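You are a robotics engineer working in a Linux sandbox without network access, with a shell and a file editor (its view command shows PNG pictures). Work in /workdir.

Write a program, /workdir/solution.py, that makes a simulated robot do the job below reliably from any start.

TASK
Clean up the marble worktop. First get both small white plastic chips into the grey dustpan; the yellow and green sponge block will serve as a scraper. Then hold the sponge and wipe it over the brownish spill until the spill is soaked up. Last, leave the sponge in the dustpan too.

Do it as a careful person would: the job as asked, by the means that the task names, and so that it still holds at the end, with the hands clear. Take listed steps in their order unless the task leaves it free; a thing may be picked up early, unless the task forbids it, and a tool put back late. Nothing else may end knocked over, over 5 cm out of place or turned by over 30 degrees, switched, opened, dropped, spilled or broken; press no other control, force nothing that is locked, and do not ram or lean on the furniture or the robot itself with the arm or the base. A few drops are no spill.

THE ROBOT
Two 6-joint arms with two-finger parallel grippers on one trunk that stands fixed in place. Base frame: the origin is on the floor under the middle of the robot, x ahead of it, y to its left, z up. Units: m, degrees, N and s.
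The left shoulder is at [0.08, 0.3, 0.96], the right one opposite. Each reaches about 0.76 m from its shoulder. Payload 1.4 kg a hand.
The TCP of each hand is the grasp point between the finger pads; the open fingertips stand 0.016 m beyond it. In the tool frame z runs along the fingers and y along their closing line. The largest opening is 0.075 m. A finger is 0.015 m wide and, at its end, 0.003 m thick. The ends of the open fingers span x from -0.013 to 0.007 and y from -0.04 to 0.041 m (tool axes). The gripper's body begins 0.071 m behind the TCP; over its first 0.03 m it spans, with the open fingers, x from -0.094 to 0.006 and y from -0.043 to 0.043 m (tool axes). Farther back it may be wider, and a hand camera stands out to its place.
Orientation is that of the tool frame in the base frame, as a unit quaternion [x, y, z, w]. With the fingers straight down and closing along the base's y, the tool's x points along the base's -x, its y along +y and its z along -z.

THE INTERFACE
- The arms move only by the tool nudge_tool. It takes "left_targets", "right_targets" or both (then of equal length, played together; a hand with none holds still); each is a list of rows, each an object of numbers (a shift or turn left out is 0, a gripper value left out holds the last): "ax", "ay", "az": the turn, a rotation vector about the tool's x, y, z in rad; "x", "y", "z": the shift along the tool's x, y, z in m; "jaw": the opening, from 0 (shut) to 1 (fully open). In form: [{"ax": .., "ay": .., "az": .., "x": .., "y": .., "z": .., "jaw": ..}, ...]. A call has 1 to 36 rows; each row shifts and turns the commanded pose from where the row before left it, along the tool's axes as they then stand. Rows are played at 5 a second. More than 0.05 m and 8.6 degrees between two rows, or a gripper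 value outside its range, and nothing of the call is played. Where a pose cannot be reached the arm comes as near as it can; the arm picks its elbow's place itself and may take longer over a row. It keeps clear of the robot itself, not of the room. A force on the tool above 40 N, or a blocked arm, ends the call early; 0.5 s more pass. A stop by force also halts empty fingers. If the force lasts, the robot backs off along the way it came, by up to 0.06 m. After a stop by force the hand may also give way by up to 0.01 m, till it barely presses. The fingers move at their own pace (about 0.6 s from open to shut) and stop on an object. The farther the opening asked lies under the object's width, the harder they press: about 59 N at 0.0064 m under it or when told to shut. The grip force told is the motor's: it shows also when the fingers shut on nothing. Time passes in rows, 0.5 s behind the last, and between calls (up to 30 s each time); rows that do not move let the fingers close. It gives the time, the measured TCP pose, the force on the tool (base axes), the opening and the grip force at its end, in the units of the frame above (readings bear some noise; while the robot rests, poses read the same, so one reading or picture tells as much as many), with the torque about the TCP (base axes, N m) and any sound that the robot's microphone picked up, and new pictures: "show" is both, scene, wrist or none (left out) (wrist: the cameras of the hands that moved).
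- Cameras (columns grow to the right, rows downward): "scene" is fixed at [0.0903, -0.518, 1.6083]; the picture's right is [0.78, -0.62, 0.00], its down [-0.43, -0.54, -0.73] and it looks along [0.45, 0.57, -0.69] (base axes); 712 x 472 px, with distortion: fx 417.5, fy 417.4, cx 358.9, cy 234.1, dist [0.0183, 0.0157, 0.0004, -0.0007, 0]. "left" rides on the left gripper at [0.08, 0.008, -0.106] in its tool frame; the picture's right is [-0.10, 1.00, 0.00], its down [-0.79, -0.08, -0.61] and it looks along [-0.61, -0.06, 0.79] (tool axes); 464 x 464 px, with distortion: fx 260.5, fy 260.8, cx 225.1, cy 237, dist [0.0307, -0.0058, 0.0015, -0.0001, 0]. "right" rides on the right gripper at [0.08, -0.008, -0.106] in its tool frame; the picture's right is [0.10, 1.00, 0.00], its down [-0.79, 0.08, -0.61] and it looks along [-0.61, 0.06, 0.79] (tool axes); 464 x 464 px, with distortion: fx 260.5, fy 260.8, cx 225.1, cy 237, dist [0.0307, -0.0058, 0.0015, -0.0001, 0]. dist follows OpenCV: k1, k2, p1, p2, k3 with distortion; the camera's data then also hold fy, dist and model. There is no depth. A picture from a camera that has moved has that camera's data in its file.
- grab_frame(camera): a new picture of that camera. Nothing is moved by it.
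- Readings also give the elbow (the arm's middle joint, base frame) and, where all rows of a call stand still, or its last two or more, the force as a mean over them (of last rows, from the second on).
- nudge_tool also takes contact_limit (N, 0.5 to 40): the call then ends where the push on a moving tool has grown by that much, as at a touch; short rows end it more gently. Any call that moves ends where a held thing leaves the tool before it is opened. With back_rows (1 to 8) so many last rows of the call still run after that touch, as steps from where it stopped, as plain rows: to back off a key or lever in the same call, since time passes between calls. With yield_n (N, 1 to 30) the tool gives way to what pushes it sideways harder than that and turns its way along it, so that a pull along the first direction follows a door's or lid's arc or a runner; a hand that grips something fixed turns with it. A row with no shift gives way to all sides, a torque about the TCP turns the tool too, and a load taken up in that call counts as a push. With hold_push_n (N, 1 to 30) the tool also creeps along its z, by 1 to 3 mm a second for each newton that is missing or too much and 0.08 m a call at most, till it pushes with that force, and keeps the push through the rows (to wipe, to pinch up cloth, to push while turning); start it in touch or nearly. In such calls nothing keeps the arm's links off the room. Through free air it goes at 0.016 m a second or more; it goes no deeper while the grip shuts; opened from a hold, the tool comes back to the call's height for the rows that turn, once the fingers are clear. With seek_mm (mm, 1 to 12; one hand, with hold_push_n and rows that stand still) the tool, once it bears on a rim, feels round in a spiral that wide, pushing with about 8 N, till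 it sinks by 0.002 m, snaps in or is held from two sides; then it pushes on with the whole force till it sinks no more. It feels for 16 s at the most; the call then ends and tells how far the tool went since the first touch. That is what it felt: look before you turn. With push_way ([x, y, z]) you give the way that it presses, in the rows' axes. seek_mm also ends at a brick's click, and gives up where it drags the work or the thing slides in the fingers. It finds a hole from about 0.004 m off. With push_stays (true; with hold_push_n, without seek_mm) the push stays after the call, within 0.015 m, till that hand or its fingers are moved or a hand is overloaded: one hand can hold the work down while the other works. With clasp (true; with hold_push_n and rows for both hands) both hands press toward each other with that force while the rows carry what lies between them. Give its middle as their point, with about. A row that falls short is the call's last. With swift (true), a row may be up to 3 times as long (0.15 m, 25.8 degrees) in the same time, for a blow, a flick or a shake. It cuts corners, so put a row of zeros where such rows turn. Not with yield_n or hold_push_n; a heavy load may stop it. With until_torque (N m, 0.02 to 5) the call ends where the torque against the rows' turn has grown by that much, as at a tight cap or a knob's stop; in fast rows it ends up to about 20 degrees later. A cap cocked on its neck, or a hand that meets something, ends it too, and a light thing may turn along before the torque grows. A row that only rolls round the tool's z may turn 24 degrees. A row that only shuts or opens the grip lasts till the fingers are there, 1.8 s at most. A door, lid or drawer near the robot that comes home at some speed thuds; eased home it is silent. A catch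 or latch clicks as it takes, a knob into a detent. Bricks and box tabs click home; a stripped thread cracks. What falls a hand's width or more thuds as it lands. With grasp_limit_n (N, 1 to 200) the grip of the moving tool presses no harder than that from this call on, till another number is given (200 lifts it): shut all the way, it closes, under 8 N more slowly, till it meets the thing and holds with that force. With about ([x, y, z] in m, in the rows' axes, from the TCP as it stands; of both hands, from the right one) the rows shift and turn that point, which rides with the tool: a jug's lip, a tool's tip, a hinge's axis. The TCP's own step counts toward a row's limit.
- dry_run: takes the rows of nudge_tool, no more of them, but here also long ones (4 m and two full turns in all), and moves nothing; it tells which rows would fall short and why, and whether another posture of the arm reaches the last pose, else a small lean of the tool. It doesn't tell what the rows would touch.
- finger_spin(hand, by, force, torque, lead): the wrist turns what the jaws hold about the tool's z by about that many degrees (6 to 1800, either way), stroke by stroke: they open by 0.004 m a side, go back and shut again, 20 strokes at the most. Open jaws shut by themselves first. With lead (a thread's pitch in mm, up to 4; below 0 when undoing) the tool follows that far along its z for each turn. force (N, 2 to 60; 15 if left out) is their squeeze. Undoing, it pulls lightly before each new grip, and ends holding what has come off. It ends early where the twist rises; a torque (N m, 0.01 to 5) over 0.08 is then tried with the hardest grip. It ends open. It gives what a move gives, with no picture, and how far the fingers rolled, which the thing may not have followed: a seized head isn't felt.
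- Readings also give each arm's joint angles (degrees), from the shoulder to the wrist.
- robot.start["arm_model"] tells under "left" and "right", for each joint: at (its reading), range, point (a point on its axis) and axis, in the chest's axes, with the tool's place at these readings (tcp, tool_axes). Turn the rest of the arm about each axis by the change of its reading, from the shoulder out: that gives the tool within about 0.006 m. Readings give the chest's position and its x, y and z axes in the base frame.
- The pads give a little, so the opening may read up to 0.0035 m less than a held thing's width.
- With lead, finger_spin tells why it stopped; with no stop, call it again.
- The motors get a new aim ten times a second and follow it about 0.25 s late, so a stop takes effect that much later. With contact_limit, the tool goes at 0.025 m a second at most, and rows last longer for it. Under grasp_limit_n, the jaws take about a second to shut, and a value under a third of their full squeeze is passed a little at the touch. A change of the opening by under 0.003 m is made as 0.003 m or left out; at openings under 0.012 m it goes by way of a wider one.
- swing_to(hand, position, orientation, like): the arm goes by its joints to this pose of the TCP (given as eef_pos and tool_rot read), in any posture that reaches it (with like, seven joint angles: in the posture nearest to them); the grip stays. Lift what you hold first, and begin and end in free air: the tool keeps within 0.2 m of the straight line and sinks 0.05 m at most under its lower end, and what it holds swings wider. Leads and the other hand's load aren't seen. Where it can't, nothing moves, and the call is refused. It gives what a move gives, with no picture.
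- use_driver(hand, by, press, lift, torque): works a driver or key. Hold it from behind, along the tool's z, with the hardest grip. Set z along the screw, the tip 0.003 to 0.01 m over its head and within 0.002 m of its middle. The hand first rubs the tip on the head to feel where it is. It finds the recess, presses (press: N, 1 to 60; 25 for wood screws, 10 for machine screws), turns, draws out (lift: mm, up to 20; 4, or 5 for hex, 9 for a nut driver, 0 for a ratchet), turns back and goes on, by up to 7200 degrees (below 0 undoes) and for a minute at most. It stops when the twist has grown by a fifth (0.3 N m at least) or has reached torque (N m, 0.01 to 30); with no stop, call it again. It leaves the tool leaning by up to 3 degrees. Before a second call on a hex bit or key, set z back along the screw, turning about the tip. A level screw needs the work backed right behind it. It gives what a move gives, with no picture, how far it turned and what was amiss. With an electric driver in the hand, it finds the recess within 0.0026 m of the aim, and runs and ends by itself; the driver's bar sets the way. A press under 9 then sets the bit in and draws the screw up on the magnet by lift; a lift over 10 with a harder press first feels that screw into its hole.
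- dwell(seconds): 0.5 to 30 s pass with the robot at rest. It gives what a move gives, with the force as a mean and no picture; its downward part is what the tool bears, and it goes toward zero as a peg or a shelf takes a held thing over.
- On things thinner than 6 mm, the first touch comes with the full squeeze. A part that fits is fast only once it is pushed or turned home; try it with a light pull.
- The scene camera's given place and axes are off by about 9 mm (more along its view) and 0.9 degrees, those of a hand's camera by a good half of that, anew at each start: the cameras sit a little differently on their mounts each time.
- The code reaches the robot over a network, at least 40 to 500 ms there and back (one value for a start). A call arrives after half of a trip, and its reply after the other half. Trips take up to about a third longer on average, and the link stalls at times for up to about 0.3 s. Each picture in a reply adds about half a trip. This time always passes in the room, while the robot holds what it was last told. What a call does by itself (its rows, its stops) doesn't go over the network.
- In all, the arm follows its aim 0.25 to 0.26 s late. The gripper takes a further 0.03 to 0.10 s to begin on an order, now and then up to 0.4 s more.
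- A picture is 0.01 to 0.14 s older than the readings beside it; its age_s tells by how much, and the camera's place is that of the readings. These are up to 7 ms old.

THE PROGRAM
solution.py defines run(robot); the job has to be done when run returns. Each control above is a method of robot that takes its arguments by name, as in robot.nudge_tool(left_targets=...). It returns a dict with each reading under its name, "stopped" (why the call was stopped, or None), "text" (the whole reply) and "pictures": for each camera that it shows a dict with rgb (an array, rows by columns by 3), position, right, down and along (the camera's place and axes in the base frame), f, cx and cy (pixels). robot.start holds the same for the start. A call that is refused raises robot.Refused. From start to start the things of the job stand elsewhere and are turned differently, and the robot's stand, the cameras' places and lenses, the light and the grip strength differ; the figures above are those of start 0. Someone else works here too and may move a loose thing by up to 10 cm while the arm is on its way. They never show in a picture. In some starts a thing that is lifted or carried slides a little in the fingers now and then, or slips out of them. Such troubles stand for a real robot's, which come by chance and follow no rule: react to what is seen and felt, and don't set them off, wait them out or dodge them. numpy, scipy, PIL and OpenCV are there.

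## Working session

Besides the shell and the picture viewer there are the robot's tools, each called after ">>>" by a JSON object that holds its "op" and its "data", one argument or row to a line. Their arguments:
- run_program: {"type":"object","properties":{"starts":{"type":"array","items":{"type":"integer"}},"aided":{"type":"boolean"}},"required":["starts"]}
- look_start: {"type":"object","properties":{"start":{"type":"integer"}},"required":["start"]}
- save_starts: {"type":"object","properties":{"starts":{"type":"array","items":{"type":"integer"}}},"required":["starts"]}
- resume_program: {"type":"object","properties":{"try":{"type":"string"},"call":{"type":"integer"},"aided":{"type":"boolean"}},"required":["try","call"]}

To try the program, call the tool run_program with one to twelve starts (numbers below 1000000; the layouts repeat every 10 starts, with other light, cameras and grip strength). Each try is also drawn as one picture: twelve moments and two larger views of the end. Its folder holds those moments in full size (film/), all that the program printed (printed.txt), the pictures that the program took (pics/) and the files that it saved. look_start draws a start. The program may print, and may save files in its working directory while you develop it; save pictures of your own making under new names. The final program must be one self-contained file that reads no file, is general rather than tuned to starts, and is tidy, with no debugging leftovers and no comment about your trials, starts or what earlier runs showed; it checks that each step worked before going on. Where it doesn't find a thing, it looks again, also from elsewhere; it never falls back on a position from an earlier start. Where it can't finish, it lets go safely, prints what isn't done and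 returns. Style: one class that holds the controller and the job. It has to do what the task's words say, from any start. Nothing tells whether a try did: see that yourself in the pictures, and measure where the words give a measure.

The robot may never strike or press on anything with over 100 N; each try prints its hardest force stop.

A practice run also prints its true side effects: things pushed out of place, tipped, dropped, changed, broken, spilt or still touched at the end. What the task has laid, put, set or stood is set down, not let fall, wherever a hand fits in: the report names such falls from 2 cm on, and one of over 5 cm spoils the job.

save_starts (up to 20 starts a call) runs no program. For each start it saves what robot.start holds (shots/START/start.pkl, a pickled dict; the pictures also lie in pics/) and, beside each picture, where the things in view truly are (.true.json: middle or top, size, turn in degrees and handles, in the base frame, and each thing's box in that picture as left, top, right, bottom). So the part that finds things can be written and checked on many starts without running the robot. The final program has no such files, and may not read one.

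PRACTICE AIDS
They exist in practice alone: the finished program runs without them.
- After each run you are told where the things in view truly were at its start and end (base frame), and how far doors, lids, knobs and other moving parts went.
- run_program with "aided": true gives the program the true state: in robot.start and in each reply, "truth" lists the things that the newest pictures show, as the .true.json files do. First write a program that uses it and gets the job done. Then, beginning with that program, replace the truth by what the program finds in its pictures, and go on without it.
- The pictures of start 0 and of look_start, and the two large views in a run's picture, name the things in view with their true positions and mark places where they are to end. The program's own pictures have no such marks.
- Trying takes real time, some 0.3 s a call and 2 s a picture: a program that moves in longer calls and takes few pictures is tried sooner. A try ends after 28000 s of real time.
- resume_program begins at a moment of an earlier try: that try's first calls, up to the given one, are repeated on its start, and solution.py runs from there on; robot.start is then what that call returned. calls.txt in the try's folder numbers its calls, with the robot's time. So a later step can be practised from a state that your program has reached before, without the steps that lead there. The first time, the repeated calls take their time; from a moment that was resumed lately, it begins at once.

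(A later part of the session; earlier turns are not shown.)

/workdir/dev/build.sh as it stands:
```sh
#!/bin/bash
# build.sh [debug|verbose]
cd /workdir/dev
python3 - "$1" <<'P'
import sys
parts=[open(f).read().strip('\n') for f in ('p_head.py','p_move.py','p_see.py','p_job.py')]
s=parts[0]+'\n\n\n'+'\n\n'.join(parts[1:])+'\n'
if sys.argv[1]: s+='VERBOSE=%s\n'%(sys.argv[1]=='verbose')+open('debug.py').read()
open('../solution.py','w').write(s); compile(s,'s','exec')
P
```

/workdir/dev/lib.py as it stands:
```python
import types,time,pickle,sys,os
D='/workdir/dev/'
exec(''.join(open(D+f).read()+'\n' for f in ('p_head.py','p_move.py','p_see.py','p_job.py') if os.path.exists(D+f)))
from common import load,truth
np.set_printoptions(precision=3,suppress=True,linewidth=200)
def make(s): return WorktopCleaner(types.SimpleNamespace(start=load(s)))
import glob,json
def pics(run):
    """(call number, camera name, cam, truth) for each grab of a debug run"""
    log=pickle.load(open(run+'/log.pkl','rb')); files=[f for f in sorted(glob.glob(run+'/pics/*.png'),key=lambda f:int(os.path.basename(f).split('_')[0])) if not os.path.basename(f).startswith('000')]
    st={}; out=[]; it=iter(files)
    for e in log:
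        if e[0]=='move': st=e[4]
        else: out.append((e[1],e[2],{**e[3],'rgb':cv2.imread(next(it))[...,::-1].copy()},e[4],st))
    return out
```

```bash
cd /workdir/dev; head -c 29000 p_job.py
```

```text
    # ------------------------------------------------------------------ looking for things

    def picture(self, name):
        """A new picture, with the camera's place put right as far as that is known."""
        cam = self.robot.grab_frame(camera=name)["pictures"][name]
        if name == "scene":
            return moved_camera(cam, self.scene_error[:3], self.scene_error[3:], cam["position"])
        position, rotation = self.pose(name)
        sunk = self.sinks[name] * UP
        return moved_camera(cam, rotation @ self.mounts[name] - sunk, rotation @ self.leans[name], position + sunk)

    def views(self, hand, ys):
        """The scene camera's view and then, as long as more are asked for, a hand's from above these y."""
        yield self.picture("scene")
        for y in ys:
            spot = np.array([(self.edge or MAP_X[0] + 0.1) - 0.01, y, CLEAR + 0.06])
            azimuth = bearing(spot - [0.06, 0.3 * HANDS[hand], 0]) / 2
            pose = self.first_in_reach(hand, [(spot, attitude(azimuth, tilt)) for tilt in (25, 35, 45)])
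            if self.go(hand, pose, spot[2]):
                yield self.picture(hand)

    def lookout(self, hand, places):
        """Take the held sponge to where the arm hides the least of these places."""
        cam, side = self.robot.start["pictures"]["scene"], HANDS[hand]
        options = []
        for i, y in enumerate((0.45, 0.53, 0.61, 0.05)):
            pose = holding(self.edge + 0.07, side * y, side * (y - 0.3) * 100, self.grip["hold"], 0.06 if i < 3 else 0.1)
            joints = self.solve(hand, pose)
            if joints is not None:
                options.append((self.hidden(cam, places, {hand: joints}).mean() + 0.01 * i, pose))
        return self.carry(hand, min(options, key=lambda option: option[0])[1])

    def locate_edge(self):
        for cam in self.views("left", (0.3, 0.1)):
            line = self.find_edge(cam)
            if line is not None:
                self.edge = float(np.polyval(line, 0.05))
                return
        raise RuntimeError("the worktop's edge can't be found")

    def locate_pan(self):
        for hand in HANDS:
            self.rest(hand)
        searches = [(np.array([self.edge + 0.13, 0, yaw]), (0.12, 0.3)) for yaw in (0, 70)]
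        searches = searches if self.pan is None else [(self.pan, 0.13), *searches]
        for cam in self.views("left", (0.2, 0.05)):
            for search in searches:
                pan = self.find_pan(cam, *search)
                if pan is not None:
                    self.pan = pan
                    return
        raise RuntimeError("the dustpan can't be found")

    def sponge_in(self, cam):
        return self.find_sponge(cam, np.array([self.edge + 0.12, 0.0, TOP]), (0.16, 0.7))

    def locate_sponge(self, hand):
        self.rest(hand)
        for cam in self.views(hand, HANDS[hand] * np.array([0.4, 0.2, 0.0, 0.55])):
            self.sponge = self.sponge_in(cam)
            if self.sponge:
                return
        raise RuntimeError("the sponge can't be found")

    def sight_sponge(self, hand, known_yaw=None):
        """Measure the sponge with a hand's camera. From high enough, that also tells how the hand sinks and leans."""
        position, rotation = self.pose(hand)
        high = position[2] > TOP + 0.058
        self.sponge = self.find_sponge(self.picture(hand), position, 0.2, pivot=position,
                                       play=0.02 if high else 0.003, known_yaw=known_yaw)
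        if high and self.sponge and self.sponge["whole"] and self.sponge["misfit"] < 0.005:
            self.leans[hand] += rotation.T @ [*self.sponge["lean"], 0]
            sink = np.clip(self.sinks[hand] + self.sponge["at"][2] - TOP, -0.008, 0.02)
            self.sponge["at"][2] -= sink - self.sinks[hand]
            self.sinks[hand] = sink
        return self.sponge

    def in_pan(self, places, depth=0.0):
        """Whether places lie in the dustpan, by at least this depth from its lip."""
        ahead, left = relative(places, *self.pan)
        return (depth - PAN_HALF_DEPTH < ahead) & (ahead < PAN_HALF_DEPTH) & (np.abs(left) < PAN_HALF_WIDTH)

    def pan_walls(self):
        """Points along the top of the dustpan's walls and handle."""
        points = self.pan_edges()[0]
        handle = np.linspace((PAN_HALF_DEPTH, 0, PAN_WALL), (PAN_HANDLE, 0, PAN_WALL + 0.015), 16)
        return placed(np.vstack([points[32:], handle]), *self.pan)

    def chips_in(self, cam, known=(), before=None):
        """The two likeliest chips in a picture. Known ones are kept if they are hidden or no others show.

        With an earlier picture and the chips that it showed, marks in the marble are ruled out,
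        and whatever else is new on the worktop counts too: a chip may have been set on its end.
        """
        rims = project(cam, self.pan_walls())
        sponge = next((np.argwhere(whole)[::7, ::-1] for _, whole in self.sponge_masks(cam)), rims)
        spots = self.chip_spots(cam, (self.edge - 0.04, -0.55), (self.edge + 0.27, self.pan[1] + 0.09))
        if before:
            marks = self.new_marks(cam, before["rgb"])
            likely = np.reshape([*marks, *(cast(cam, pixel, TOP)[0] for pixel in before["chips"])], (-1, 3))
            spots = [(score, spot) for score, spot in spots
                     if gaps(spot, *self.pan, PAN) < 0.02 or norm(likely - spot, axis=1).min(initial=1) < 0.025]
            spots += [(0.23, mark) for mark in marks if mark[0] < self.edge + 0.25 and mark[1] > -0.45
                      and (np.ravel(relative(mark, *self.pan)) < -PAN / 2 - [0.012, 0.04]).any()]

        def plausible(score, spot):
            near_pan = gaps(spot, *self.pan, PAN) < 0.02
            comb = gaps(spot, *self.pan, PAN) < 0.035 and relative(spot, *self.pan)[0] > 0.09
            possible = self.in_pan(spot) or (spot[0] > self.edge + 0.008 and spot[1] < self.pan[1])
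            pixel, width = project(cam, spot + CHIP[2] * UP), cam["f"] * CHIP[1] / norm(spot - cam["position"])
            crowded = min(norm(rims - pixel, axis=1).min() / 0.6, norm(sponge - pixel, axis=1).min() / 1.8) < width
            least = 0.4 if crowded else 0.13 if not near_pan else 0.22 if spot[0] > self.edge + 0.045 else 0.33
            return score > least and possible and not comb and not self.hidden(cam, spot)

        # One chip can show as two spots close together, so such pairs come last.
        spots = [spot for spot in spots if plausible(*spot)] + [(0.1, chip) for chip in known]
        chips = [chip for chip in known if self.hidden(cam, chip)]
        for (apart, least), (score, spot) in product(((0.03, 0), (0.015, 0.25)), spots):
            if score > least and all(norm(spot - chip) > apart for chip in chips):
                chips.append(spot)
        return chips[:2]

    def locate_chips(self):
        """Look until two chips are seen, if need be with the right hand's camera too."""
        self.rest("right")
        self.chips = []
        for i, cam in enumerate(self.views("right", (-0.05, -0.22, -0.4))):
            seen = self.chips_in(cam, before=None if i else self.before.get("turned"))
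            self.chips = (self.chips + [new for new in seen if all(norm(new - chip) > 0.05 for chip in self.chips)])[:2]
            if len(self.chips) == 2:
                break
        self.rest("right")

    def spill_in(self, cam, before=None):
        """The places on the open worktop that are stained brown; an earlier picture lets pale ones show too."""
        tint, grid = self.brownness(cam)
        stain = morph((tint > 0.15) & (tint < 0.45), cv2.MORPH_OPEN, 3)
        if before is not None:
            marble = self.brownness({**cam, "rgb": before["rgb"]})[0]
            marble[around((marble > 0.12) & (marble < 0.45), 5, 7)] = 0
            stain = (cv2.medianBlur((tint - marble).astype(np.float32), 5) > 0.06) & (tint < 0.45)
            stain &= norm(grid - self.spill.mean(0), axis=2) < 0.13
        stain &= (np.abs(grid[..., 0] - self.edge - 0.12) < 0.11) & ~self.in_pan(grid, -0.005)
        stain[stain] = ~self.hidden(cam, grid[stain])
        patches = blobs(stain, 20)
        return grid[np.any(patches[:1] if before is None else patches, 0)] if patches else np.empty((0, 3))

    def remember(self, name):
        """Keep the scene's picture, and the pixels of the chips in it, for telling later what has changed."""
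        cam = self.picture("scene")
        self.before[name] = {"rgb": cam["rgb"], "chips": [project(cam, chip) for chip in self.chips]}

    def locate_spill(self):
        for cam in self.views("left", (0.25, 0.1)):
            self.spill = self.spill_in(cam)
            if len(self.spill) > 100:
                return
        raise RuntimeError("the spill can't be found")

    # ------------------------------------------------------------------ camera corrections

    def align_hand_camera(self, hand):
        """Correct a hand camera's place by where it shows the fingertips."""
        for y in (0.3, 0.2, 0.4):
            if not self.go(hand, (np.array([self.edge - 0.02, y * HANDS[hand], CLEAR]), attitude(0, 16))):
                continue
            self.jaws(hand, 0.2)
            narrow = self.picture(hand)
            self.jaws(hand, 1.0)
            shift = self.fingertip_shift(self.picture(hand), narrow, self.pose(hand))
            if shift is not None:
                self.mounts[hand] += shift
                return

    def align_scene_camera(self, hand):
        """Correct the scene camera by where a hand measures the sponge, if it lies still meanwhile."""
        for _ in range(3):
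            before = self.sponge_in(self.picture("scene"))
            self.sponge = before or self.sponge
            measured = self.hover(hand, HOLDS)
            self.rest(hand)
            cam = self.picture("scene")
            after = self.sponge_in(cam)
            if not (measured and after):
                return
            if before and norm(before["at"] - after["at"]) < 0.005:
                break
        places = [np.r_[sponge["at"][:2], TOP + SPONGE[2]] for sponge in (after, self.sponge)]
        self.sightings.append((project(cam, places[0]), places[1]))
        pixels, places = map(np.array, zip(*self.sightings))
        given = self.robot.start["pictures"]["scene"]

        def misses(error):
            view = moved_camera(given, error[:3], error[3:], given["position"])
            return np.r_[(project(view, places) - pixels).ravel() / 1.5, error / np.repeat([0.012, 0.016], 3)]

        self.scene_error = least_squares(misses, np.zeros(6), x_scale=0.01).x
        self.locate_edge()

    # ------------------------------------------------------------------ the sponge

    def choose_hold(self, hand, holds):
        """The azimuth and the hold with which a hand reaches the sponge, and its pose above; or None."""
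        x, y, _ = self.sponge["at"]
        height = 0.052 + self.sponge["standing"] * (SPONGE[1] - SPONGE[2]) + self.in_reach_of_pan(x, y) * 0.02
        nearer = nearest_turn(self.sponge["yaw"], bearing(self.sponge["at"] - [0.06, 0.3 * HANDS[hand], 0]))
        for hold, azimuth in product(holds + FAR_HOLDS, (nearer, nearer - np.copysign(180, nearer))):
            low, high = (holding(x, y, azimuth, hold, h) for h in (GRIP_HEIGHT, height))
            if self.reaches(hand, [low, high]):
                return azimuth, hold, self.above(hand, high, TOP + height + 0.023)
        return None

    def hover(self, hand, holds):
        """Bring the open hand over the sponge, wherever that has got to; gives the azimuth and hold, or None."""
        for _ in range(6):
            if not self.sponge:
                self.locate_sponge(hand)
            aim, planned = self.sponge["at"], self.choose_hold(hand, holds)
            if not planned:
                return None
            over = planned[2]
            if self.go(hand, (over[0] + 0.005 * UP, over[1])):
                self.settle(hand, over, 0.006, tries=1)
            if self.sight_sponge(hand) and norm((self.sponge["at"] - aim)[:2]) < 0.02:
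                choice = self.choose_hold(hand, holds)
                if choice and abs(choice[0] - planned[0]) < 15:
                    return choice[:2]
        raise RuntimeError("the hand can't get over the sponge")

    def in_reach_of_pan(self, x, y):
        return self.pan is not None and bool(norm(self.pan_walls()[:, :2] - [x, y], axis=1).min() < 0.06)

    def topple_sponge(self, hand, azimuth, hold):
        """Tip a sponge that stands on its side over with the open hand, so that its green face is up again."""
        middle, green_side = self.sponge["at"], heading(self.sponge["yaw"] + 90)
        self.settle(hand, holding(*middle[:2], azimuth, hold, 0.088), 0.004)
        self.follow(hand, [holding(*(middle - shift * green_side)[:2], azimuth, hold, 0.062) for shift in (0, 0.06)], 0.008)
        self.rise(hand, CLEAR)
        self.sponge = None

    def take_sponge(self, hand, holds):
        """Pick the sponge up. If it lies too far on the other side, the other hand brings it nearer."""
        for _ in range(6):
            choice = self.hover(hand, holds)
            if not choice and self.sponge["at"][1] * HANDS[hand] > 0:
                raise RuntimeError("the sponge is out of reach")
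            if not choice:
                self.rest(hand)
                self.pass_sponge("left" if hand == "right" else "right")
            elif self.sponge["standing"]:
                self.topple_sponge(hand, *choice)
            elif self.grip_sponge(hand, *choice):
                return
            else:
                self.put_down(hand)
        raise RuntimeError("the sponge can't be gripped")

    def squared(self, hand, x, y, azimuth, hold, height):
        """A pose for gripping the sponge, rolled against the hand's lean as far as the reach allows."""
        position, rotation = holding(x, y, azimuth, hold, height)
        roll = (rotation @ self.leans[hand] @ heading(azimuth)) * heading(azimuth)
        return self.first_in_reach(hand, [(position, cv2.Rodrigues(-share * roll)[0] @ rotation) for share in (1, 0.5, 0)])

    def grip_sponge(self, hand, azimuth, hold):
        """Grip the sponge across its width and lift it. The fingers clear it by little, so the camera guides them."""
        for _ in range(4):
            (x, y, foot), azimuth = self.sponge["at"], nearest_turn(self.sponge["yaw"], azimuth)
            foot = np.clip(foot - TOP, -0.003, 0.008)
            over = self.squared(hand, x, y, azimuth, hold, foot + SPONGE[2] + 0.02)
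            self.settle(hand, over, 0.003)
            if not self.sight_sponge(hand, azimuth) or self.sponge["standing"]:
                return False
            (x, y, _), (position, rotation) = self.sponge["at"], self.pose(hand)
            ahead, left = relative(position, x, y, azimuth)
            skew = nearest_turn(self.sponge["yaw"] - bearing(rotation[:, 1]) - 90, 0)
            if abs(skew) > 20 or abs(left) > 0.025:
                return False
            if abs(left) < 0.002 and abs(ahead + hold[1]) < 0.008 and abs(skew) < 4:
                self.settle(hand, (holding(x, y, azimuth, hold, foot + GRIP_HEIGHT)[0], over[1]), 0.003, 0.008, 5)
                self.jaws(hand, SPONGE_OPENING, SPONGE_SQUEEZE)
                position, rotation = self.pose(hand)
                self.grip = {"hand": hand, "hold": hold, "height": position[2] - TOP + DROOP}
                self.follow(hand, [(position + 0.035 * UP, rotation)], 0.012)
                return self.holds_sponge(hand)
        return False

    def squeezes(self, hand):
        return self.state[f"{hand}_grip_force"] > 1.5

    def holds_sponge(self, hand):
        """Whether the sponge sits between the fingers as it was gripped, with its green face up."""
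        if self.grip is None or not self.squeezes(hand):
            return False
        for pad, outline in self.sponge_masks(self.picture(hand)):
            first = self.grip.setdefault("outline", outline)
            lower, aside = np.argwhere(pad).mean(0) - np.argwhere(outline).mean(0)
            return (outline.sum() > 4000 and abs(aside) < 0.7 * lower
                    and (outline & first).sum() > 0.7 * (outline | first).sum())
        return False

    def let_go(self, hand):
        """Open the hand and lift it off."""
        self.jaws(hand, 1.0)
        self.grip = None
        self.rise(hand, TOP + 0.075)

    def put_down(self, hand):
        """Set the sponge down right under the hand, if it is still in it, and let go."""
        position, rotation = self.pose(hand)
        if self.grip and self.grip["hand"] == hand and self.squeezes(hand):
            low = np.r_[position[:2], TOP + self.grip["height"] - 0.003]
            self.follow(hand, [(low, rotation)], 0.01)
        self.let_go(hand)

    def held(self, x, y, azimuth, lift):
        """The tool pose that has the held sponge at x, y with its foot this far over the worktop."""
        return holding(x, y, azimuth, self.grip["hold"], self.grip["height"] + lift)

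    def carry(self, hand, pose):
        """Carry the sponge to a pose, low unless the dustpan is in the way. False if it slipped."""
        way = np.linspace(self.pose(hand)[0], pose[0], 12)
        passes_pan = self.pan is not None and any(self.in_reach_of_pan(x, y) for x, y, _ in way)
        self.go(hand, pose, TOP + self.grip["height"] + (0.074 if passes_pan else 0.032))
        return self.still_holds(hand)

    def still_holds(self, hand):
        """Check the grip. A sponge that has slid is set down for a new grip, a lost one is looked for."""
        if self.holds_sponge(hand):
            return True
        self.put_down(hand)
        self.sight_sponge(hand)
        return False

    def holds_for(self, hand, x, y, azimuth):
        """The holds with which a hand can bring the sponge to a spot, or else the one that reaches the farthest."""
        return [hold for hold in HOLDS if self.reaches(
            hand, [holding(x, y, azimuth, hold, height) for height in (GRIP_HEIGHT, 0.06)])] or FAR_HOLDS[-1:]

    def place_sponge(self, hand, x, y, azimuth, floor=0.0):
        """Bring the sponge to a spot, and see that it lies there."""
        for _ in range(5):
            if not self.grip:
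                self.take_sponge(hand, self.holds_for(hand, x, y, azimuth))
            if not self.carry(hand, self.held(x, y, azimuth, 0.025)):
                continue
            self.settle(hand, self.held(x, y, azimuth, floor + 0.008), 0.004)
            self.follow(hand, [self.held(x, y, azimuth, floor - 0.005)], 0.006)
            self.let_go(hand)
            if self.sight_sponge(hand) and not self.sponge["standing"] and norm(self.sponge["at"][:2] - [x, y]) < 0.025:
                return
        raise RuntimeError("the sponge can't be set down where it belongs")

    def park_sponge(self):
        """Lay the sponge on the left, clear of the turning dustpan."""
        self.place_sponge("left", self.edge + 0.07, 0.45, 10)

    def pass_sponge(self, hand):
        """Lay the sponge down for the other hand."""
        self.place_sponge(hand, *self.handover_spot(self.pan))
        self.rest(hand)

    def handover_spot(self, pan):
        """A free spot before the dustpan's mouth that both hands reach. It may overlap the lip if it has to."""
        spots = np.array(list(product(self.edge + np.arange(0.03, 0.14, 0.01), np.arange(-0.17, 0.05, 0.005), (-30, -15, 0))))
        inside = relative(spots, *pan)[0] + PAN_HALF_DEPTH
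        room = gaps(self.chips, *spots.T).min(1, initial=1) - CHIP[0] / 2
        costs = 30 * np.maximum(0.02 - room, 0) + 3 * np.maximum(inside + 0.05, 0) + 20 * np.maximum(inside + 0.01, 0)
        costs += 2 * np.abs(spots[:, 0] - self.edge - 0.05) - spots[:, 1] + 0.001 * np.abs(spots[:, 2] + 15)
        costs += 10 * np.maximum(norm(spots[:, :2] - [0.06, 0.3], axis=1) - 0.595, 0)
        for spot in spots[np.argsort(costs)]:
            needs = [("left", spot - self.disparity, HOLDS[-1]), ("left", spot, HOLDS[-1]), ("right", spot, FAR_HOLDS[0])]
            if all(self.reaches(hand, [holding(*place, hold, height) for height in (0.06, GRIP_HEIGHT)])
                   for hand, place, hold in needs):
                return spot
        raise RuntimeError("there is no room to pass the sponge from hand to hand")

    # ------------------------------------------------------------------ the dustpan

    def station(self, yaw):
        """The dustpan's place at a yaw: off the chips and off the spill, which it would smear, and else far left."""
        x = self.edge + PAN_ROOM - np.abs(heading(yaw)[:2]) @ PAN / 2
        ys = self.pan_home[1] + np.arange(-0.02, 0.12, 0.002)
        costs = (gaps(self.spill, x, ys, yaw, PAN) < 0.012).mean(1) - 0.1 * ys
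        costs += 20 * np.maximum(0.035 - gaps(self.loose_chips(), x, ys, yaw, PAN).min(1, initial=1), 0)
        return np.array([x, ys[np.argmin(costs)], yaw])

    def scraping_station(self):
        """The dustpan's pose that faces the chips; it turns less if the sponge needs the room before its mouth."""
        for yaw in (88, 82, 76):
            pan = self.station(yaw)
            if gaps(self.handover_spot(pan), *pan, PAN) > 0.012:
                break
        return pan

    @staticmethod
    def pan_grip(pan, depth, tilt, lift=0.0):
        """The tool pose that pinches the dustpan's left wall, which rises with the depth from the lip."""
        return placed([(depth - PAN_HALF_DEPTH, PAN_HALF_WIDTH, 0.01 + 0.12 * depth + lift)], *pan)[0], attitude(pan[2], tilt)

    def over_pan(self, hand, pan, grip):
        """A pose from which the open hand comes down over the wall, or None if there is none in reach."""
        for back, lift in ((0.045, 0.055), (0.02, 0.055), (0, 0.05), (0.045, 0.042)):
            position, rotation = self.pan_grip(pan, *grip, lift)
            pose = position - back * heading(pan[2]), rotation
            if self.reaches(hand, [pose]):
                return pose
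        return None

    def plan_pan_leg(self, way):
        """A hand and its grip for the dustpan's way, or for a first part of it; and that part."""
        reached = np.array([[self.reaches(hand, [self.pan_grip(pan, *grip, lift) for lift in (PAN_LIFT, 0.0)])
                             and self.over_pan(hand, pan, grip) is not None for pan in way] for hand, grip in PAN_GRIPS])
        from_start, to_end = reached.cumprod(1).sum(1), reached[:, ::-1].cumprod(1).sum(1)
        count = from_start.max()
        if count < 2:
            raise RuntimeError("the dustpan is out of reach")
        if count < len(way) or abs(way[-1][2] - way[0][2]) > 65:
            count = np.clip(len(way) // 2 + 1, min(len(way) - to_end.max() + 2, count), count)
        return *PAN_GRIPS[np.argmax(from_start >= count)], way[:count]

    def move_pan(self, goal):
        """Lift the dustpan to a goal. A long turn takes more than one grip."""
        doubted = False
        for _ in range(8):
            self.locate_pan()
            if self.pan_untouched:
                self.pan_home = self.pan
            end = goal()
            if norm((self.pan - end)[:2]) < 0.02 and abs((self.pan - end)[2]) < 8:
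                return
            yaws = np.linspace(self.pan[2], end[2], int(abs(end[2] - self.pan[2]) / 10) + 2)[1:-1]
            hand, grip, way = self.plan_pan_leg([self.pan, *map(self.station, yaws), end])
            if not self.go(hand, self.over_pan(hand, self.pan, grip), TOP + 0.09):
                continue
            seen = self.find_pan(self.picture("scene"), self.pan, 0.13)
            doubted = not doubted and seen is not None and norm((seen - self.pan)[:2]) > 0.015
            if not doubted:
                self.lift_pan_along(hand, grip, way)
        raise RuntimeError("the dustpan can't be brought to its place")

    def lift_pan_along(self, hand, grip, way):
        self.settle(hand, self.pan_grip(way[0], *grip, 0.008), 0.005, 0.015, 2)
        self.follow(hand, [self.pan_grip(way[0], *grip)], 0.008)
        if 0.001 < self.jaws(hand, 0.0) < 0.01:
            self.pan_untouched = False
            self.settle(hand, self.pan_grip(way[0], *grip, PAN_LIFT), 0.006, 0.008, 2)
            for leg in np.array_split(way[1:], (len(way) + 1) // 3):
                if self.state[f"{hand}_width"] < 0.001:
                    break
                self.pan = leg[-1]
                if not self.follow(hand, [self.pan_grip(pan, *grip, PAN_LIFT) for pan in leg], 0.016):
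                    break
            else:
                self.follow(hand, [self.pan_grip(way[-1], *grip, PAN_LIFT / 2)], 0.008)
            position, rotation = self.pose(hand)
            if self.state[f"{hand}_width"] > 0.001:
                self.follow(hand, [(np.r_[position[:2], self.pan_grip(self.pan, *grip)[0][2]], rotation)], 0.008)
        self.jaws(hand, 1.0)
        position, rotation = self.pose(hand)
        self.settle(hand, (np.r_[position[:2] - 0.03 * rotation[:2, 2], TOP + 0.075], rotation), 0.012, tries=2)

    # ------------------------------------------------------------------ scraping

    def loose_chips(self, depth=0.05):
        return [chip for chip in self.chips if not self.in_pan(chip, depth)]

    def stroke(self, chip, way_out, way_in, slant, side, offset, depth):
        """A chip's track into the pan, and the x, y and azimuth of the sponge that pushes it.

        The track leaves in one direction and curves into another, at a distance to the left of the
        lip's middle. It then crosses the lip at a slant to the sponge's face: that turns a chip
        broadside, where it would jam end-on. The chip rides offset from the middle of that face.
        """
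        def inside(place):
            return relative(place, *self.pan)[0][0] + PAN_HALF_DEPTH

        def onward(start, way, goal):
            length = max(goal - inside(start), 0.01) / np.cos(np.radians(way))
            return np.linspace(start, start + length * heading(self.pan[2] + way), LAST_STEPS + 1)[1:]

        if inside(chip) < -0.055:
            entry = placed([(-0.04 - PAN_HALF_DEPTH, side, 0)], *self.pan)[0]
            first, last, span = heading(way_out), heading(self.pan[2] + way_in), norm(entry - chip) / 3
            t = np.linspace(0, 1, 16)[:, None]
            track = np.vstack([chip - 0.028 * first, (1 - t) ** 3 * chip + 3 * t * (1 - t) ** 2 * (chip + span * first)
                               + 3 * t ** 2 * (1 - t) * (entry - span * last) + t ** 3 * entry])
            ways = bearing(np.gradient(track, axis=0))
        else:
            track, ways = np.array([chip - 0.035 * heading(self.pan[2] + way_in + slant), chip]), []
        track = np.vstack([track, onward(track[-1], way_in + slant, 0.02)])
        track = np.vstack([track, onward(track[-1], way_in, depth)])
        ways = np.r_[ways, np.full(len(track) - len(ways), self.pan[2] + way_in)]
        middles = track - (SPONGE[1] / 2 + 0.011) * heading(ways) - offset * heading(ways - 90)
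        return track, np.c_[middles[:, :2], ways - 90]

    def stroke_cost(self, track, poses, other, walls):
        """How much a stroke bends, and what it risks with the edge, the other chip, the walls and clutter."""
        inland = track[1:, 0] - self.edge
        cost = 0.012 * np.abs(np.diff(poses[:, 2])).sum() + 100 * max(0, min(inland[0], 0.07) - inland.min())
        cost += 150 * max(0, 0.06 - inland[0]) * max(0, 0.5 + np.sin(np.radians(poses[0, 2])))
        cost += 40 * max(0, self.edge - poses[0, 0])
        cost += 400 * max(0, 0.012 - gaps(walls, *poses.T).min())
        cost += 200 * max(0, np.abs(relative(track[-2 * LAST_STEPS:], *self.pan)[1]).max() + 0.04 - PAN_HALF_WIDTH)
        clutter = gaps(self.clutter, *poses.T).min(0, initial=1)
        cost += 100 * max(0, 0.015 - clutter.min(initial=1)) + 0.1 * (clutter == 0).sum()
        if other is not None and self.in_pan(other, 0.04):
            cost += 15 * max(0, 0.045 - norm(track[-1] - other))
        elif other is not None:
            room = gaps(other, *poses.T)[:, 0] - CHIP[0] / 2
            ahead, left = relative(other, *poses[np.argmax(room < 0.004)])
            cost += 600 * max(0, 0.012 - room[0])
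            if room.min() < 0.004 and abs(ahead) < 0.03 and left > 0:
                cost += 1.5
            else:
                cost += 250 * max(0, 0.012 - room.min()) * (2 if other[0] - self.edge < 0.07 else 1)
        return cost

    def plan_stroke(self, hold):
        """A chip and the sponge's poses for the safest stroke within the right arm's reach, or None."""
        walls, options, reached = self.pan_walls()[::2], [], {}
        for chip in self.loose_chips():
            other = next((each for each in self.chips if each is not chip), None)
            tries = sum(norm(chip - place) < 0.015 for place in self.tried)
            for shape in STROKE_SHAPES if tries < 3 else ():
                track, poses = self.stroke(chip, *shape,
```

```bash
cd /workdir/dev; tail -c +29001 p_job.py; cat debug.py; cat s.sh; cat a4.py
```

```text
 STROKE_DEPTHS[0])
                cost = self.stroke_cost(track, poses, other, walls) + 2 * abs(chip[1] - self.pan[1]) + 3 * tries
                cost += 12 * abs(relative(track[-1], *self.pan)[1][0] + 0.04)
                cost += 0.5 * (shape[2] > 0) + 40 * abs(shape[4] - 0.006)
                options += [(cost - 25 * depth, chip, (*shape, depth)) for depth in STROKE_DEPTHS]
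        for _, chip, shape in sorted(options, key=lambda option: option[0])[:2500]:
            poses = self.stroke(chip, *shape)[1]
            for pose, height in [(poses[-1], 0.05), (poses[0], 0.055), *product(poses[::5], [GRIP_HEIGHT + DROOP])]:
                key = (*np.round(pose, 3), height)
                if key not in reached:
                    reached[key] = self.reaches("right", [holding(*pose, hold, height)])
                if not reached[key]:
                    break
            else:
                return chip, poses
        return None

    def update_chips(self, known):
        """See where the dustpan and the chips are now."""
        cam = self.picture("scene")
        if self.hidden(cam, self.pan_walls()).mean() < 0.2:
            pan = self.find_pan(cam, self.pan, 0.13)
            self.pan = self.pan if pan is None else pan
        self.chips = self.chips_in(cam, known, self.before["turned"])

    def survey(self, known):
        """Clear the scene camera's view of the chips and their way to the dustpan, and look."""
        if self.grip:
            self.lookout("right", np.vstack([np.linspace(chip, np.r_[self.pan[:2], TOP], 6) for chip in self.chips]))
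        if not self.grip:
            self.rest("right")
        self.update_chips(known)

    def hold_pan(self):
        """Press on the back of the dustpan's floor with the left fingertips, or the chips would shove it."""
        poses = [(spot, attitude(-20, 32)) for spot in
                 placed([(0.07, left, PAN_FLOOR + 0.024) for left in (0.01, 0.025, 0.04, 0.055)], *self.pan)]
        self.jaws("left", 0.1)
        if self.go("left", self.first_in_reach("left", poses)):
            self.press("left", 6)

    def push_along(self, poses):
        """Push a chip along a stroke, in short legs. The sponge is pressed down, or it would roll over the chip."""
        curve, (crossing, run_in) = poses[2:-2 * LAST_STEPS], np.split(poses[-2 * LAST_STEPS:], 2)
        count = int(norm(np.diff(curve[:, :2], axis=0), axis=1).sum() / 0.06) + 1
        self.settle("right", self.held(*poses[0], 0.005), 0.004, 0.01, 3)
        while len(curve) > count and self.pose("right")[0][0] < self.edge - 0.017:
            self.follow("right", [self.held(*curve[0], 0.001)], 0.01)
            curve = curve[1:]
        self.press("right", SCRAPE_FORCE)
        for leg in filter(len, [*np.array_split(curve, count), crossing, run_in]):
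            self.slide("right", [self.held(*pose, 0) for pose in leg[::-2][::-1]], SCRAPE_FORCE, 0.012)
            if self.state["stopped"] or norm(self.pose("right")[0][:2] - self.held(*leg[-1], 0)[0][:2]) > 0.035:
                break
        position, rotation = self.pose("right")
        self.follow("right", [(position - 0.02 * rotation[:, 1] + 0.035 * UP, rotation)], 0.015)
        self.rise("right", TOP + self.grip["height"] + 0.04)

    def scrape_once(self, chip, poses):
        self.hold_pan()
        if self.carry("right", self.held(*poses[0], 0.03)):
            self.tried.append(chip)
            self.push_along(poses)
            self.still_holds("right")
        self.rest("left")
        self.jaws("left", 1.0)
        self.survey([each for each in self.chips if gaps(each, *poses.T).min() > CHIP[0]])

    def scrape_chips(self):
        """Scrape until no chip is left outside, and lay the sponge down for the left hand; True if all are in."""
        for _ in range(14):
            if len(self.chips) < 2 and not self.loose_chips():
                if self.grip:
                    self.pass_sponge("right")
                self.locate_chips()
            if not self.loose_chips():
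                break
            if not self.grip:
                self.take_sponge("right", FAR_HOLDS)
                self.survey(self.chips)
                continue
            stroke = self.plan_stroke(self.grip["hold"])
            if not stroke:
                break
            self.scrape_once(*stroke)
        if self.grip:
            self.pass_sponge("right")
        self.rest("right")
        return not self.loose_chips()

    # ------------------------------------------------------------------ wiping

    def wipe_spill(self):
        """Wipe at least twice, and until no stain shows; True if it is gone."""
        stain = left_over = np.vstack([self.spill, self.spill_in(self.picture("scene"), self.before["home"])])
        wipes = 0
        for _ in range(8):
            if not self.grip:
                self.take_sponge("left", self.holds_for("left", *self.spot_in_pan()))
            if self.wipe(stain) and self.lookout("left", self.spill):
                wipes += 1
                left_over = self.spill_in(self.picture("scene"), self.before["home"])
                if wipes > 1 and not len(left_over):
                    break
                stain = left_over if len(left_over) else self.spill
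        return len(left_over) < len(self.spill) / 10

    def wipe(self, stain):
        """Rub the sponge to and fro over a stain, in lanes side by side."""
        low, high = stain.min(0), stain.max(0)
        ys = np.linspace(low[1] + 0.008, high[1] - 0.008, int((high[1] - low[1]) / 0.03) + 2)
        ys = np.maximum(ys, self.pan_walls()[:, 1].max() + SPONGE[1] / 2 + 0.014)
        xs = np.clip(np.linspace(low[0] - 0.005, high[0] + 0.005, 12), self.edge + 0.03, self.edge + 0.17)
        xs = [xs[0]] + [x for x in xs if self.reaches("left", [self.held(x, ys[0], 0, 0)])]
        if not self.carry("left", self.held(xs[0], ys[0], 0, 0.025)):
            return False
        self.settle("left", self.held(xs[0], ys[0], 0, 0.008), 0.004, 0.01, 3)
        self.press("left", WIPE_FORCE)
        for y in ys:
            self.slide("left", [self.held(x, y, 0, 0) for x in (xs[0], xs[-1], xs[0])], WIPE_FORCE, 0.012)
        self.rise("left", TOP + self.grip["height"] + 0.035)
        return self.still_holds("left")

    # ------------------------------------------------------------------ the job

    def spot_in_pan(self):
        """The place on the dustpan's floor that has the most room for the sponge."""
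        offsets = np.array(list(product(np.arange(-0.03, 0.041, 0.01), np.arange(-0.06, 0.061, 0.01), (0, -15, -30))))
        spots = np.c_[placed(offsets * [1, 1, 0], *self.pan)[:, :2], offsets[:, 2] + self.pan[2]]
        room = np.minimum(gaps(self.chips, *spots.T).min(1, initial=1) - CHIP[0] / 2,
                          gaps(self.pan_walls(), *spots.T).min(1) - 0.012)
        costs = -np.minimum(room, 0.012) * 10 + norm(offsets[:, :2], axis=1) - 0.0003 * offsets[:, 2]
        costs += 2 * np.maximum(norm(spots[:, :2] - [0.06, 0.3], axis=1) - 0.585, 0)
        hold = self.grip["hold"] if self.grip else HOLDS[-1]
        for spot in spots[np.argsort(costs)]:
            if self.reaches("left", [holding(*spot, hold, height) for height in (0.06, GRIP_HEIGHT)]):
                return spot
        raise RuntimeError("the dustpan is out of reach")

    def get_ready(self):
        """Clear the view, put the cameras right and find the things."""
        for hand in HANDS:
            self.follow(hand, [(np.r_[self.pose(hand)[0][:2], TOP + 0.08], attitude(0, 16))], 0.045)
            self.rest(hand)
        self.locate_edge()
        for hand in HANDS:
            self.align_hand_camera(hand)
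            self.rest(hand)
        self.align_scene_camera("left")
        self.locate_pan()
        self.chips = self.chips_in(self.picture("scene"))
        self.remember("home")
        self.locate_spill()
        self.park_sponge()

    def turn_pan(self):
        """Turn the dustpan to face the chips, and lay the sponge before it for the right hand."""
        self.move_pan(self.scraping_station)
        self.locate_chips()
        if "turned" not in self.before:
            self.remember("turned")
        self.pass_sponge("left")
        laid = self.sponge["at"]
        self.align_scene_camera("right")
        if norm((self.sponge["at"] - laid)[:2]) < 0.035:
            self.disparity = (self.sponge["at"] - laid) * [1, 1, 0]
        self.locate_pan()
        self.clutter = self.find_clutter(self.picture("scene"), self.edge)

    def gather_chips(self):
        """Scrape the chips into the dustpan and put it back; True if they are in it then."""
        for _ in range(3):
            self.turn_pan()
            scraped = self.scrape_chips()
            self.park_sponge()
            self.move_pan(lambda: self.pan_home - [0.008, 0.005, 0])
            self.chips = self.chips_in(self.picture("scene"), before=self.before["home"])
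            if not (scraped and self.loose_chips(0.025)):
                break
        return bool(self.chips) and not self.loose_chips(0.025)

    def work(self):
        self.get_ready()
        if self.gather_chips():
            del self.undone["chips"]
        if self.wipe_spill():
            del self.undone["spill"]
        self.place_sponge("left", *self.spot_in_pan(), floor=0.003)
        del self.undone["sponge"]

    def clear_hand(self, hand):
        """Set down what a hand still holds, and take it aside."""
        if self.state[f"{hand}_width"] < 0.07:
            self.put_down(hand)
        self.rest(hand)

    def run(self):
        for step, *arguments in [(self.work,), (self.clear_hand, "left"), (self.clear_hand, "right")]:
            try:
                step(*arguments)
            except (RuntimeError, self.robot.Refused) as trouble:
                print(f"Stopped: {trouble}.")
        if self.undone:
            print(f"Not done: {'; '.join(self.undone.values())}.")


def run(robot):
    WorktopCleaner(robot).run()


# ---------------- development hooks (not part of the final program)
import pickle, time, traceback, sys
PROBE = VERBOSE
np.set_printoptions(precision=3, suppress=True, linewidth=220)
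def _short(v):
    if isinstance(v, dict): return '{cam}' if 'rgb' in v else '{' + ', '.join(f'{k}={_short(x)}' for k, x in v.items()) + '}'
    if callable(v): return ''
    if isinstance(v, np.ndarray): return str(np.round(v, 4)) if v.size < 7 else f'<{v.shape}>'
    if isinstance(v, (tuple, list)): return '(' + ', '.join(_short(x) for x in v[:4]) + ')'
    if isinstance(v, (float, np.floating)): return '%.4g' % v
    return str(v)
class _Proxy:
    def __init__(s, robot): s.r = robot; s.start = robot.start; s.Refused = robot.Refused; s.n = 0; s.t = 0; s.log = []; s.truth = None; s.depth = 0; s.last = {}; s.snaps = {}
    def nudge_tool(s, **k):
        o = s.r.nudge_tool(**k); s.n += 1; s.t = o['time']
        h = 'left' if 'left_targets' in k else 'right'
        s.log.append(('move', s.n, h, k, {a: b for a, b in o.items() if a != 'pictures'}))
        if o['stopped'] or 'reach' in o['text'] or 'sound' in o['text']: print(' ' * s.depth, '!!', s.n, o['stopped'], [l for l in o['text'].split('\n') if not l.startswith(('left_', 'right_', 'chest', 'time'))][:3])
        return o
    def grab_frame(s, camera):
        o = s.r.grab_frame(camera=camera); s.n += 1
        if o.get('truth'):
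            for i, t in enumerate(x for x in o['truth'] if x['name'] in ('dustpan', 'sponge', 'corner block')):
                if camera != 'scene' and t['name'] != 'sponge': continue
                txt = f"{t['name'][:6]} {t['centre']} {t.get('yaw', '')} {t.get('tilt', '')} {t.get('foot_top_z', t.get('top_z'))}"
                if t['name'] == 'dustpan': txt += ' C=' + str(np.array(t['centre']) + 0.0615 * heading(t['yaw']))
                if txt not in s.last: print(' ' * s.depth, '   TRUE', txt); s.last[txt] = 1
        s.log.append(('pic', s.n, camera, {a: b for a, b in o['pictures'][camera].items() if a != 'rgb'}, o.get('truth')))
        return o
def _wrap(name, mode):
    f = getattr(WorktopCleaner, name)
    def g(self, *a, **k):
        p = self.robot
        if mode == 'in': print(' ' * p.depth + f'[{p.n} {p.t:.0f}s] {name}', *map(_short, a)); p.depth += 1
        if mode == 'in': p.snaps.setdefault(p.n, pickle.dumps({k: v for k, v in self.__dict__.items() if k != 'robot'}) if name in ('scrape_once', 'wipe', 'move_pan') else None)
        t0 = time.process_time()
        try: r = f(self, *a, **k)
        finally:
            if mode == 'in': p.depth -= 1
        if mode == 'out': print(' ' * p.depth + f'[{p.n}] {name} ->', _short(r), '%.2f' % self.last_score if name == 'find_pan' else self.state[a[0] + '_grip_force'] if name == 'holds_sponge' else '', '%.1fs' % (time.process_time() - t0) if time.process_time() - t0 > 1 else '')
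        if mode == 'move':
            pos, R = self.pose(a[0]); goal = a[1][-1]
            e = (pos - goal[0]) * 1000
            if PROBE and {sys._getframe(i).f_code.co_name for i in (1, 2)} & {'push_along', 'lift_pan_along'}: p.grab_frame('scene')
            print(' ' * p.depth + f'[{p.n}] {a[0][0]} {r} at', pos, 'err', e.round(0), 'rot', np.degrees(turn_between(goal[1], R)).round(1), 'F', self.state[a[0] + '_wrist_force'], 'w', self.state[a[0] + '_width'])
        return r
    setattr(WorktopCleaner, name, g)
for _n in 'align_hand_camera align_scene_camera take_sponge place_sponge move_pan lift_pan_along scrape_once hold_pan wipe topple_sponge grip_sponge lookout locate_sponge let_go'.split(): _wrap(_n, 'in')
for _n in 'jaws sight_sponge sponge_in chips_in handover_spot spot_in_pan find_pan find_edge holds_sponge spill_in'.split():
    if hasattr(WorktopCleaner, _n): _wrap(_n, 'out')
_wrap('follow', 'move')
_press = WorktopCleaner.press
def _p(self, h, *a):
    _press(self, h, *a); print(' ' * self.robot.depth + f'[{self.robot.n}] {h[0]} press', self.pose(h)[0], 'F', self.state[h + '_wrist_force'], 'w', self.state[h + '_width'])
WorktopCleaner.press = _p
def run(robot):
    import io, contextlib
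    p = _Proxy(robot); j = WorktopCleaner(p); buf = open('dbg.txt', 'w', buffering=1)
    with contextlib.redirect_stdout(buf):
        try: j.run()
        except Exception: traceback.print_exc(file=sys.stdout)
        print('mounts', j.mounts, 'leans', {h: np.degrees(v) for h, v in j.leans.items()}, 'sinks', j.sinks, 'scene', j.scene_error, 'edge', j.edge, 'disp', j.disparity)
    buf.close(); t = open('dbg.txt').read()
    print('undone', len(j.undone), {k: t.count('] ' + k) for k in ('take_sponge', 'scrape_once', 'lift_pan_along', 'wipe ', 'holds_sponge -> False', 'locate_sponge', 'topple')}, '!!', t.count('!!'), [l for l in t.split('\n') if l.startswith(('Stopped', 'Not done')) or 'Error' in l])
    pickle.dump(p.snaps, open('snaps.pkl', 'wb'))
    pickle.dump(p.log, open('log.pkl', 'wb'))
#!/bin/bash
# s.sh RUN FROM TO : compact log
awk -v a="$2" -v b="$3" '{ if (match($0,/\[[0-9]+[] ]/) && RSTART<8) n=substr($0,RSTART+1,RLENGTH-2)+0 } n>=a && n<=b' /workdir/runs/$1/dbg.txt | grep -v "holds_sponge -> True" | sed -E 's/ rot \[[^]]*\]//; s/ True at//; s/  +/ /g; s/\[ /[/g; s/ \]/]/g; s/TRUE/T/' | cut -c1-150
import sys; sys.path.insert(0,'/workdir/dev')
from lib import *
import re
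rows=[]
for run in sys.argv[1:]:
    P=[p for p in pics('/workdir/runs/'+run) if p[1]=='scene']
    txt=open('/workdir/runs/'+run+'/dbg.txt').read()
    ns=[int(n) for n in re.findall(r'\[(\d+)\] spill_in',txt)]
    j=make(0); ims=[]
    sel=[p for p in P if p[0] in ns] or P[-1:]
    for n,name,cam,tr,st in [P[0],sel[0],sel[-1]]:
        v,g=j.top_view(cam); im=np.nan_to_num(np.exp(v)-8)[35:185,230:470][::-1,::-1]
        ims.append(cv2.resize(np.clip(im,0,255),None,fx=1.5,fy=1.5))
    t=j.brownness(sel[0][2])[0]-j.brownness(P[0][2])[0].clip(None,0.1); t=np.clip(t[35:185,230:470][::-1,::-1]*1000,0,255)
    ims.append(cv2.resize(np.dstack([t]*3),None,fx=1.5,fy=1.5))
    rows.append(np.hstack(ims))
cv2.imwrite('/tmp/v.png',np.vstack(rows).astype(np.uint8)[...,::-1])
```

```bash
cd /workdir/dev && ./build.sh debug && ls /workdir/runs | tail -5
```

```text
017_start12
017_start15
018_start11
018_start12
018_start15
```

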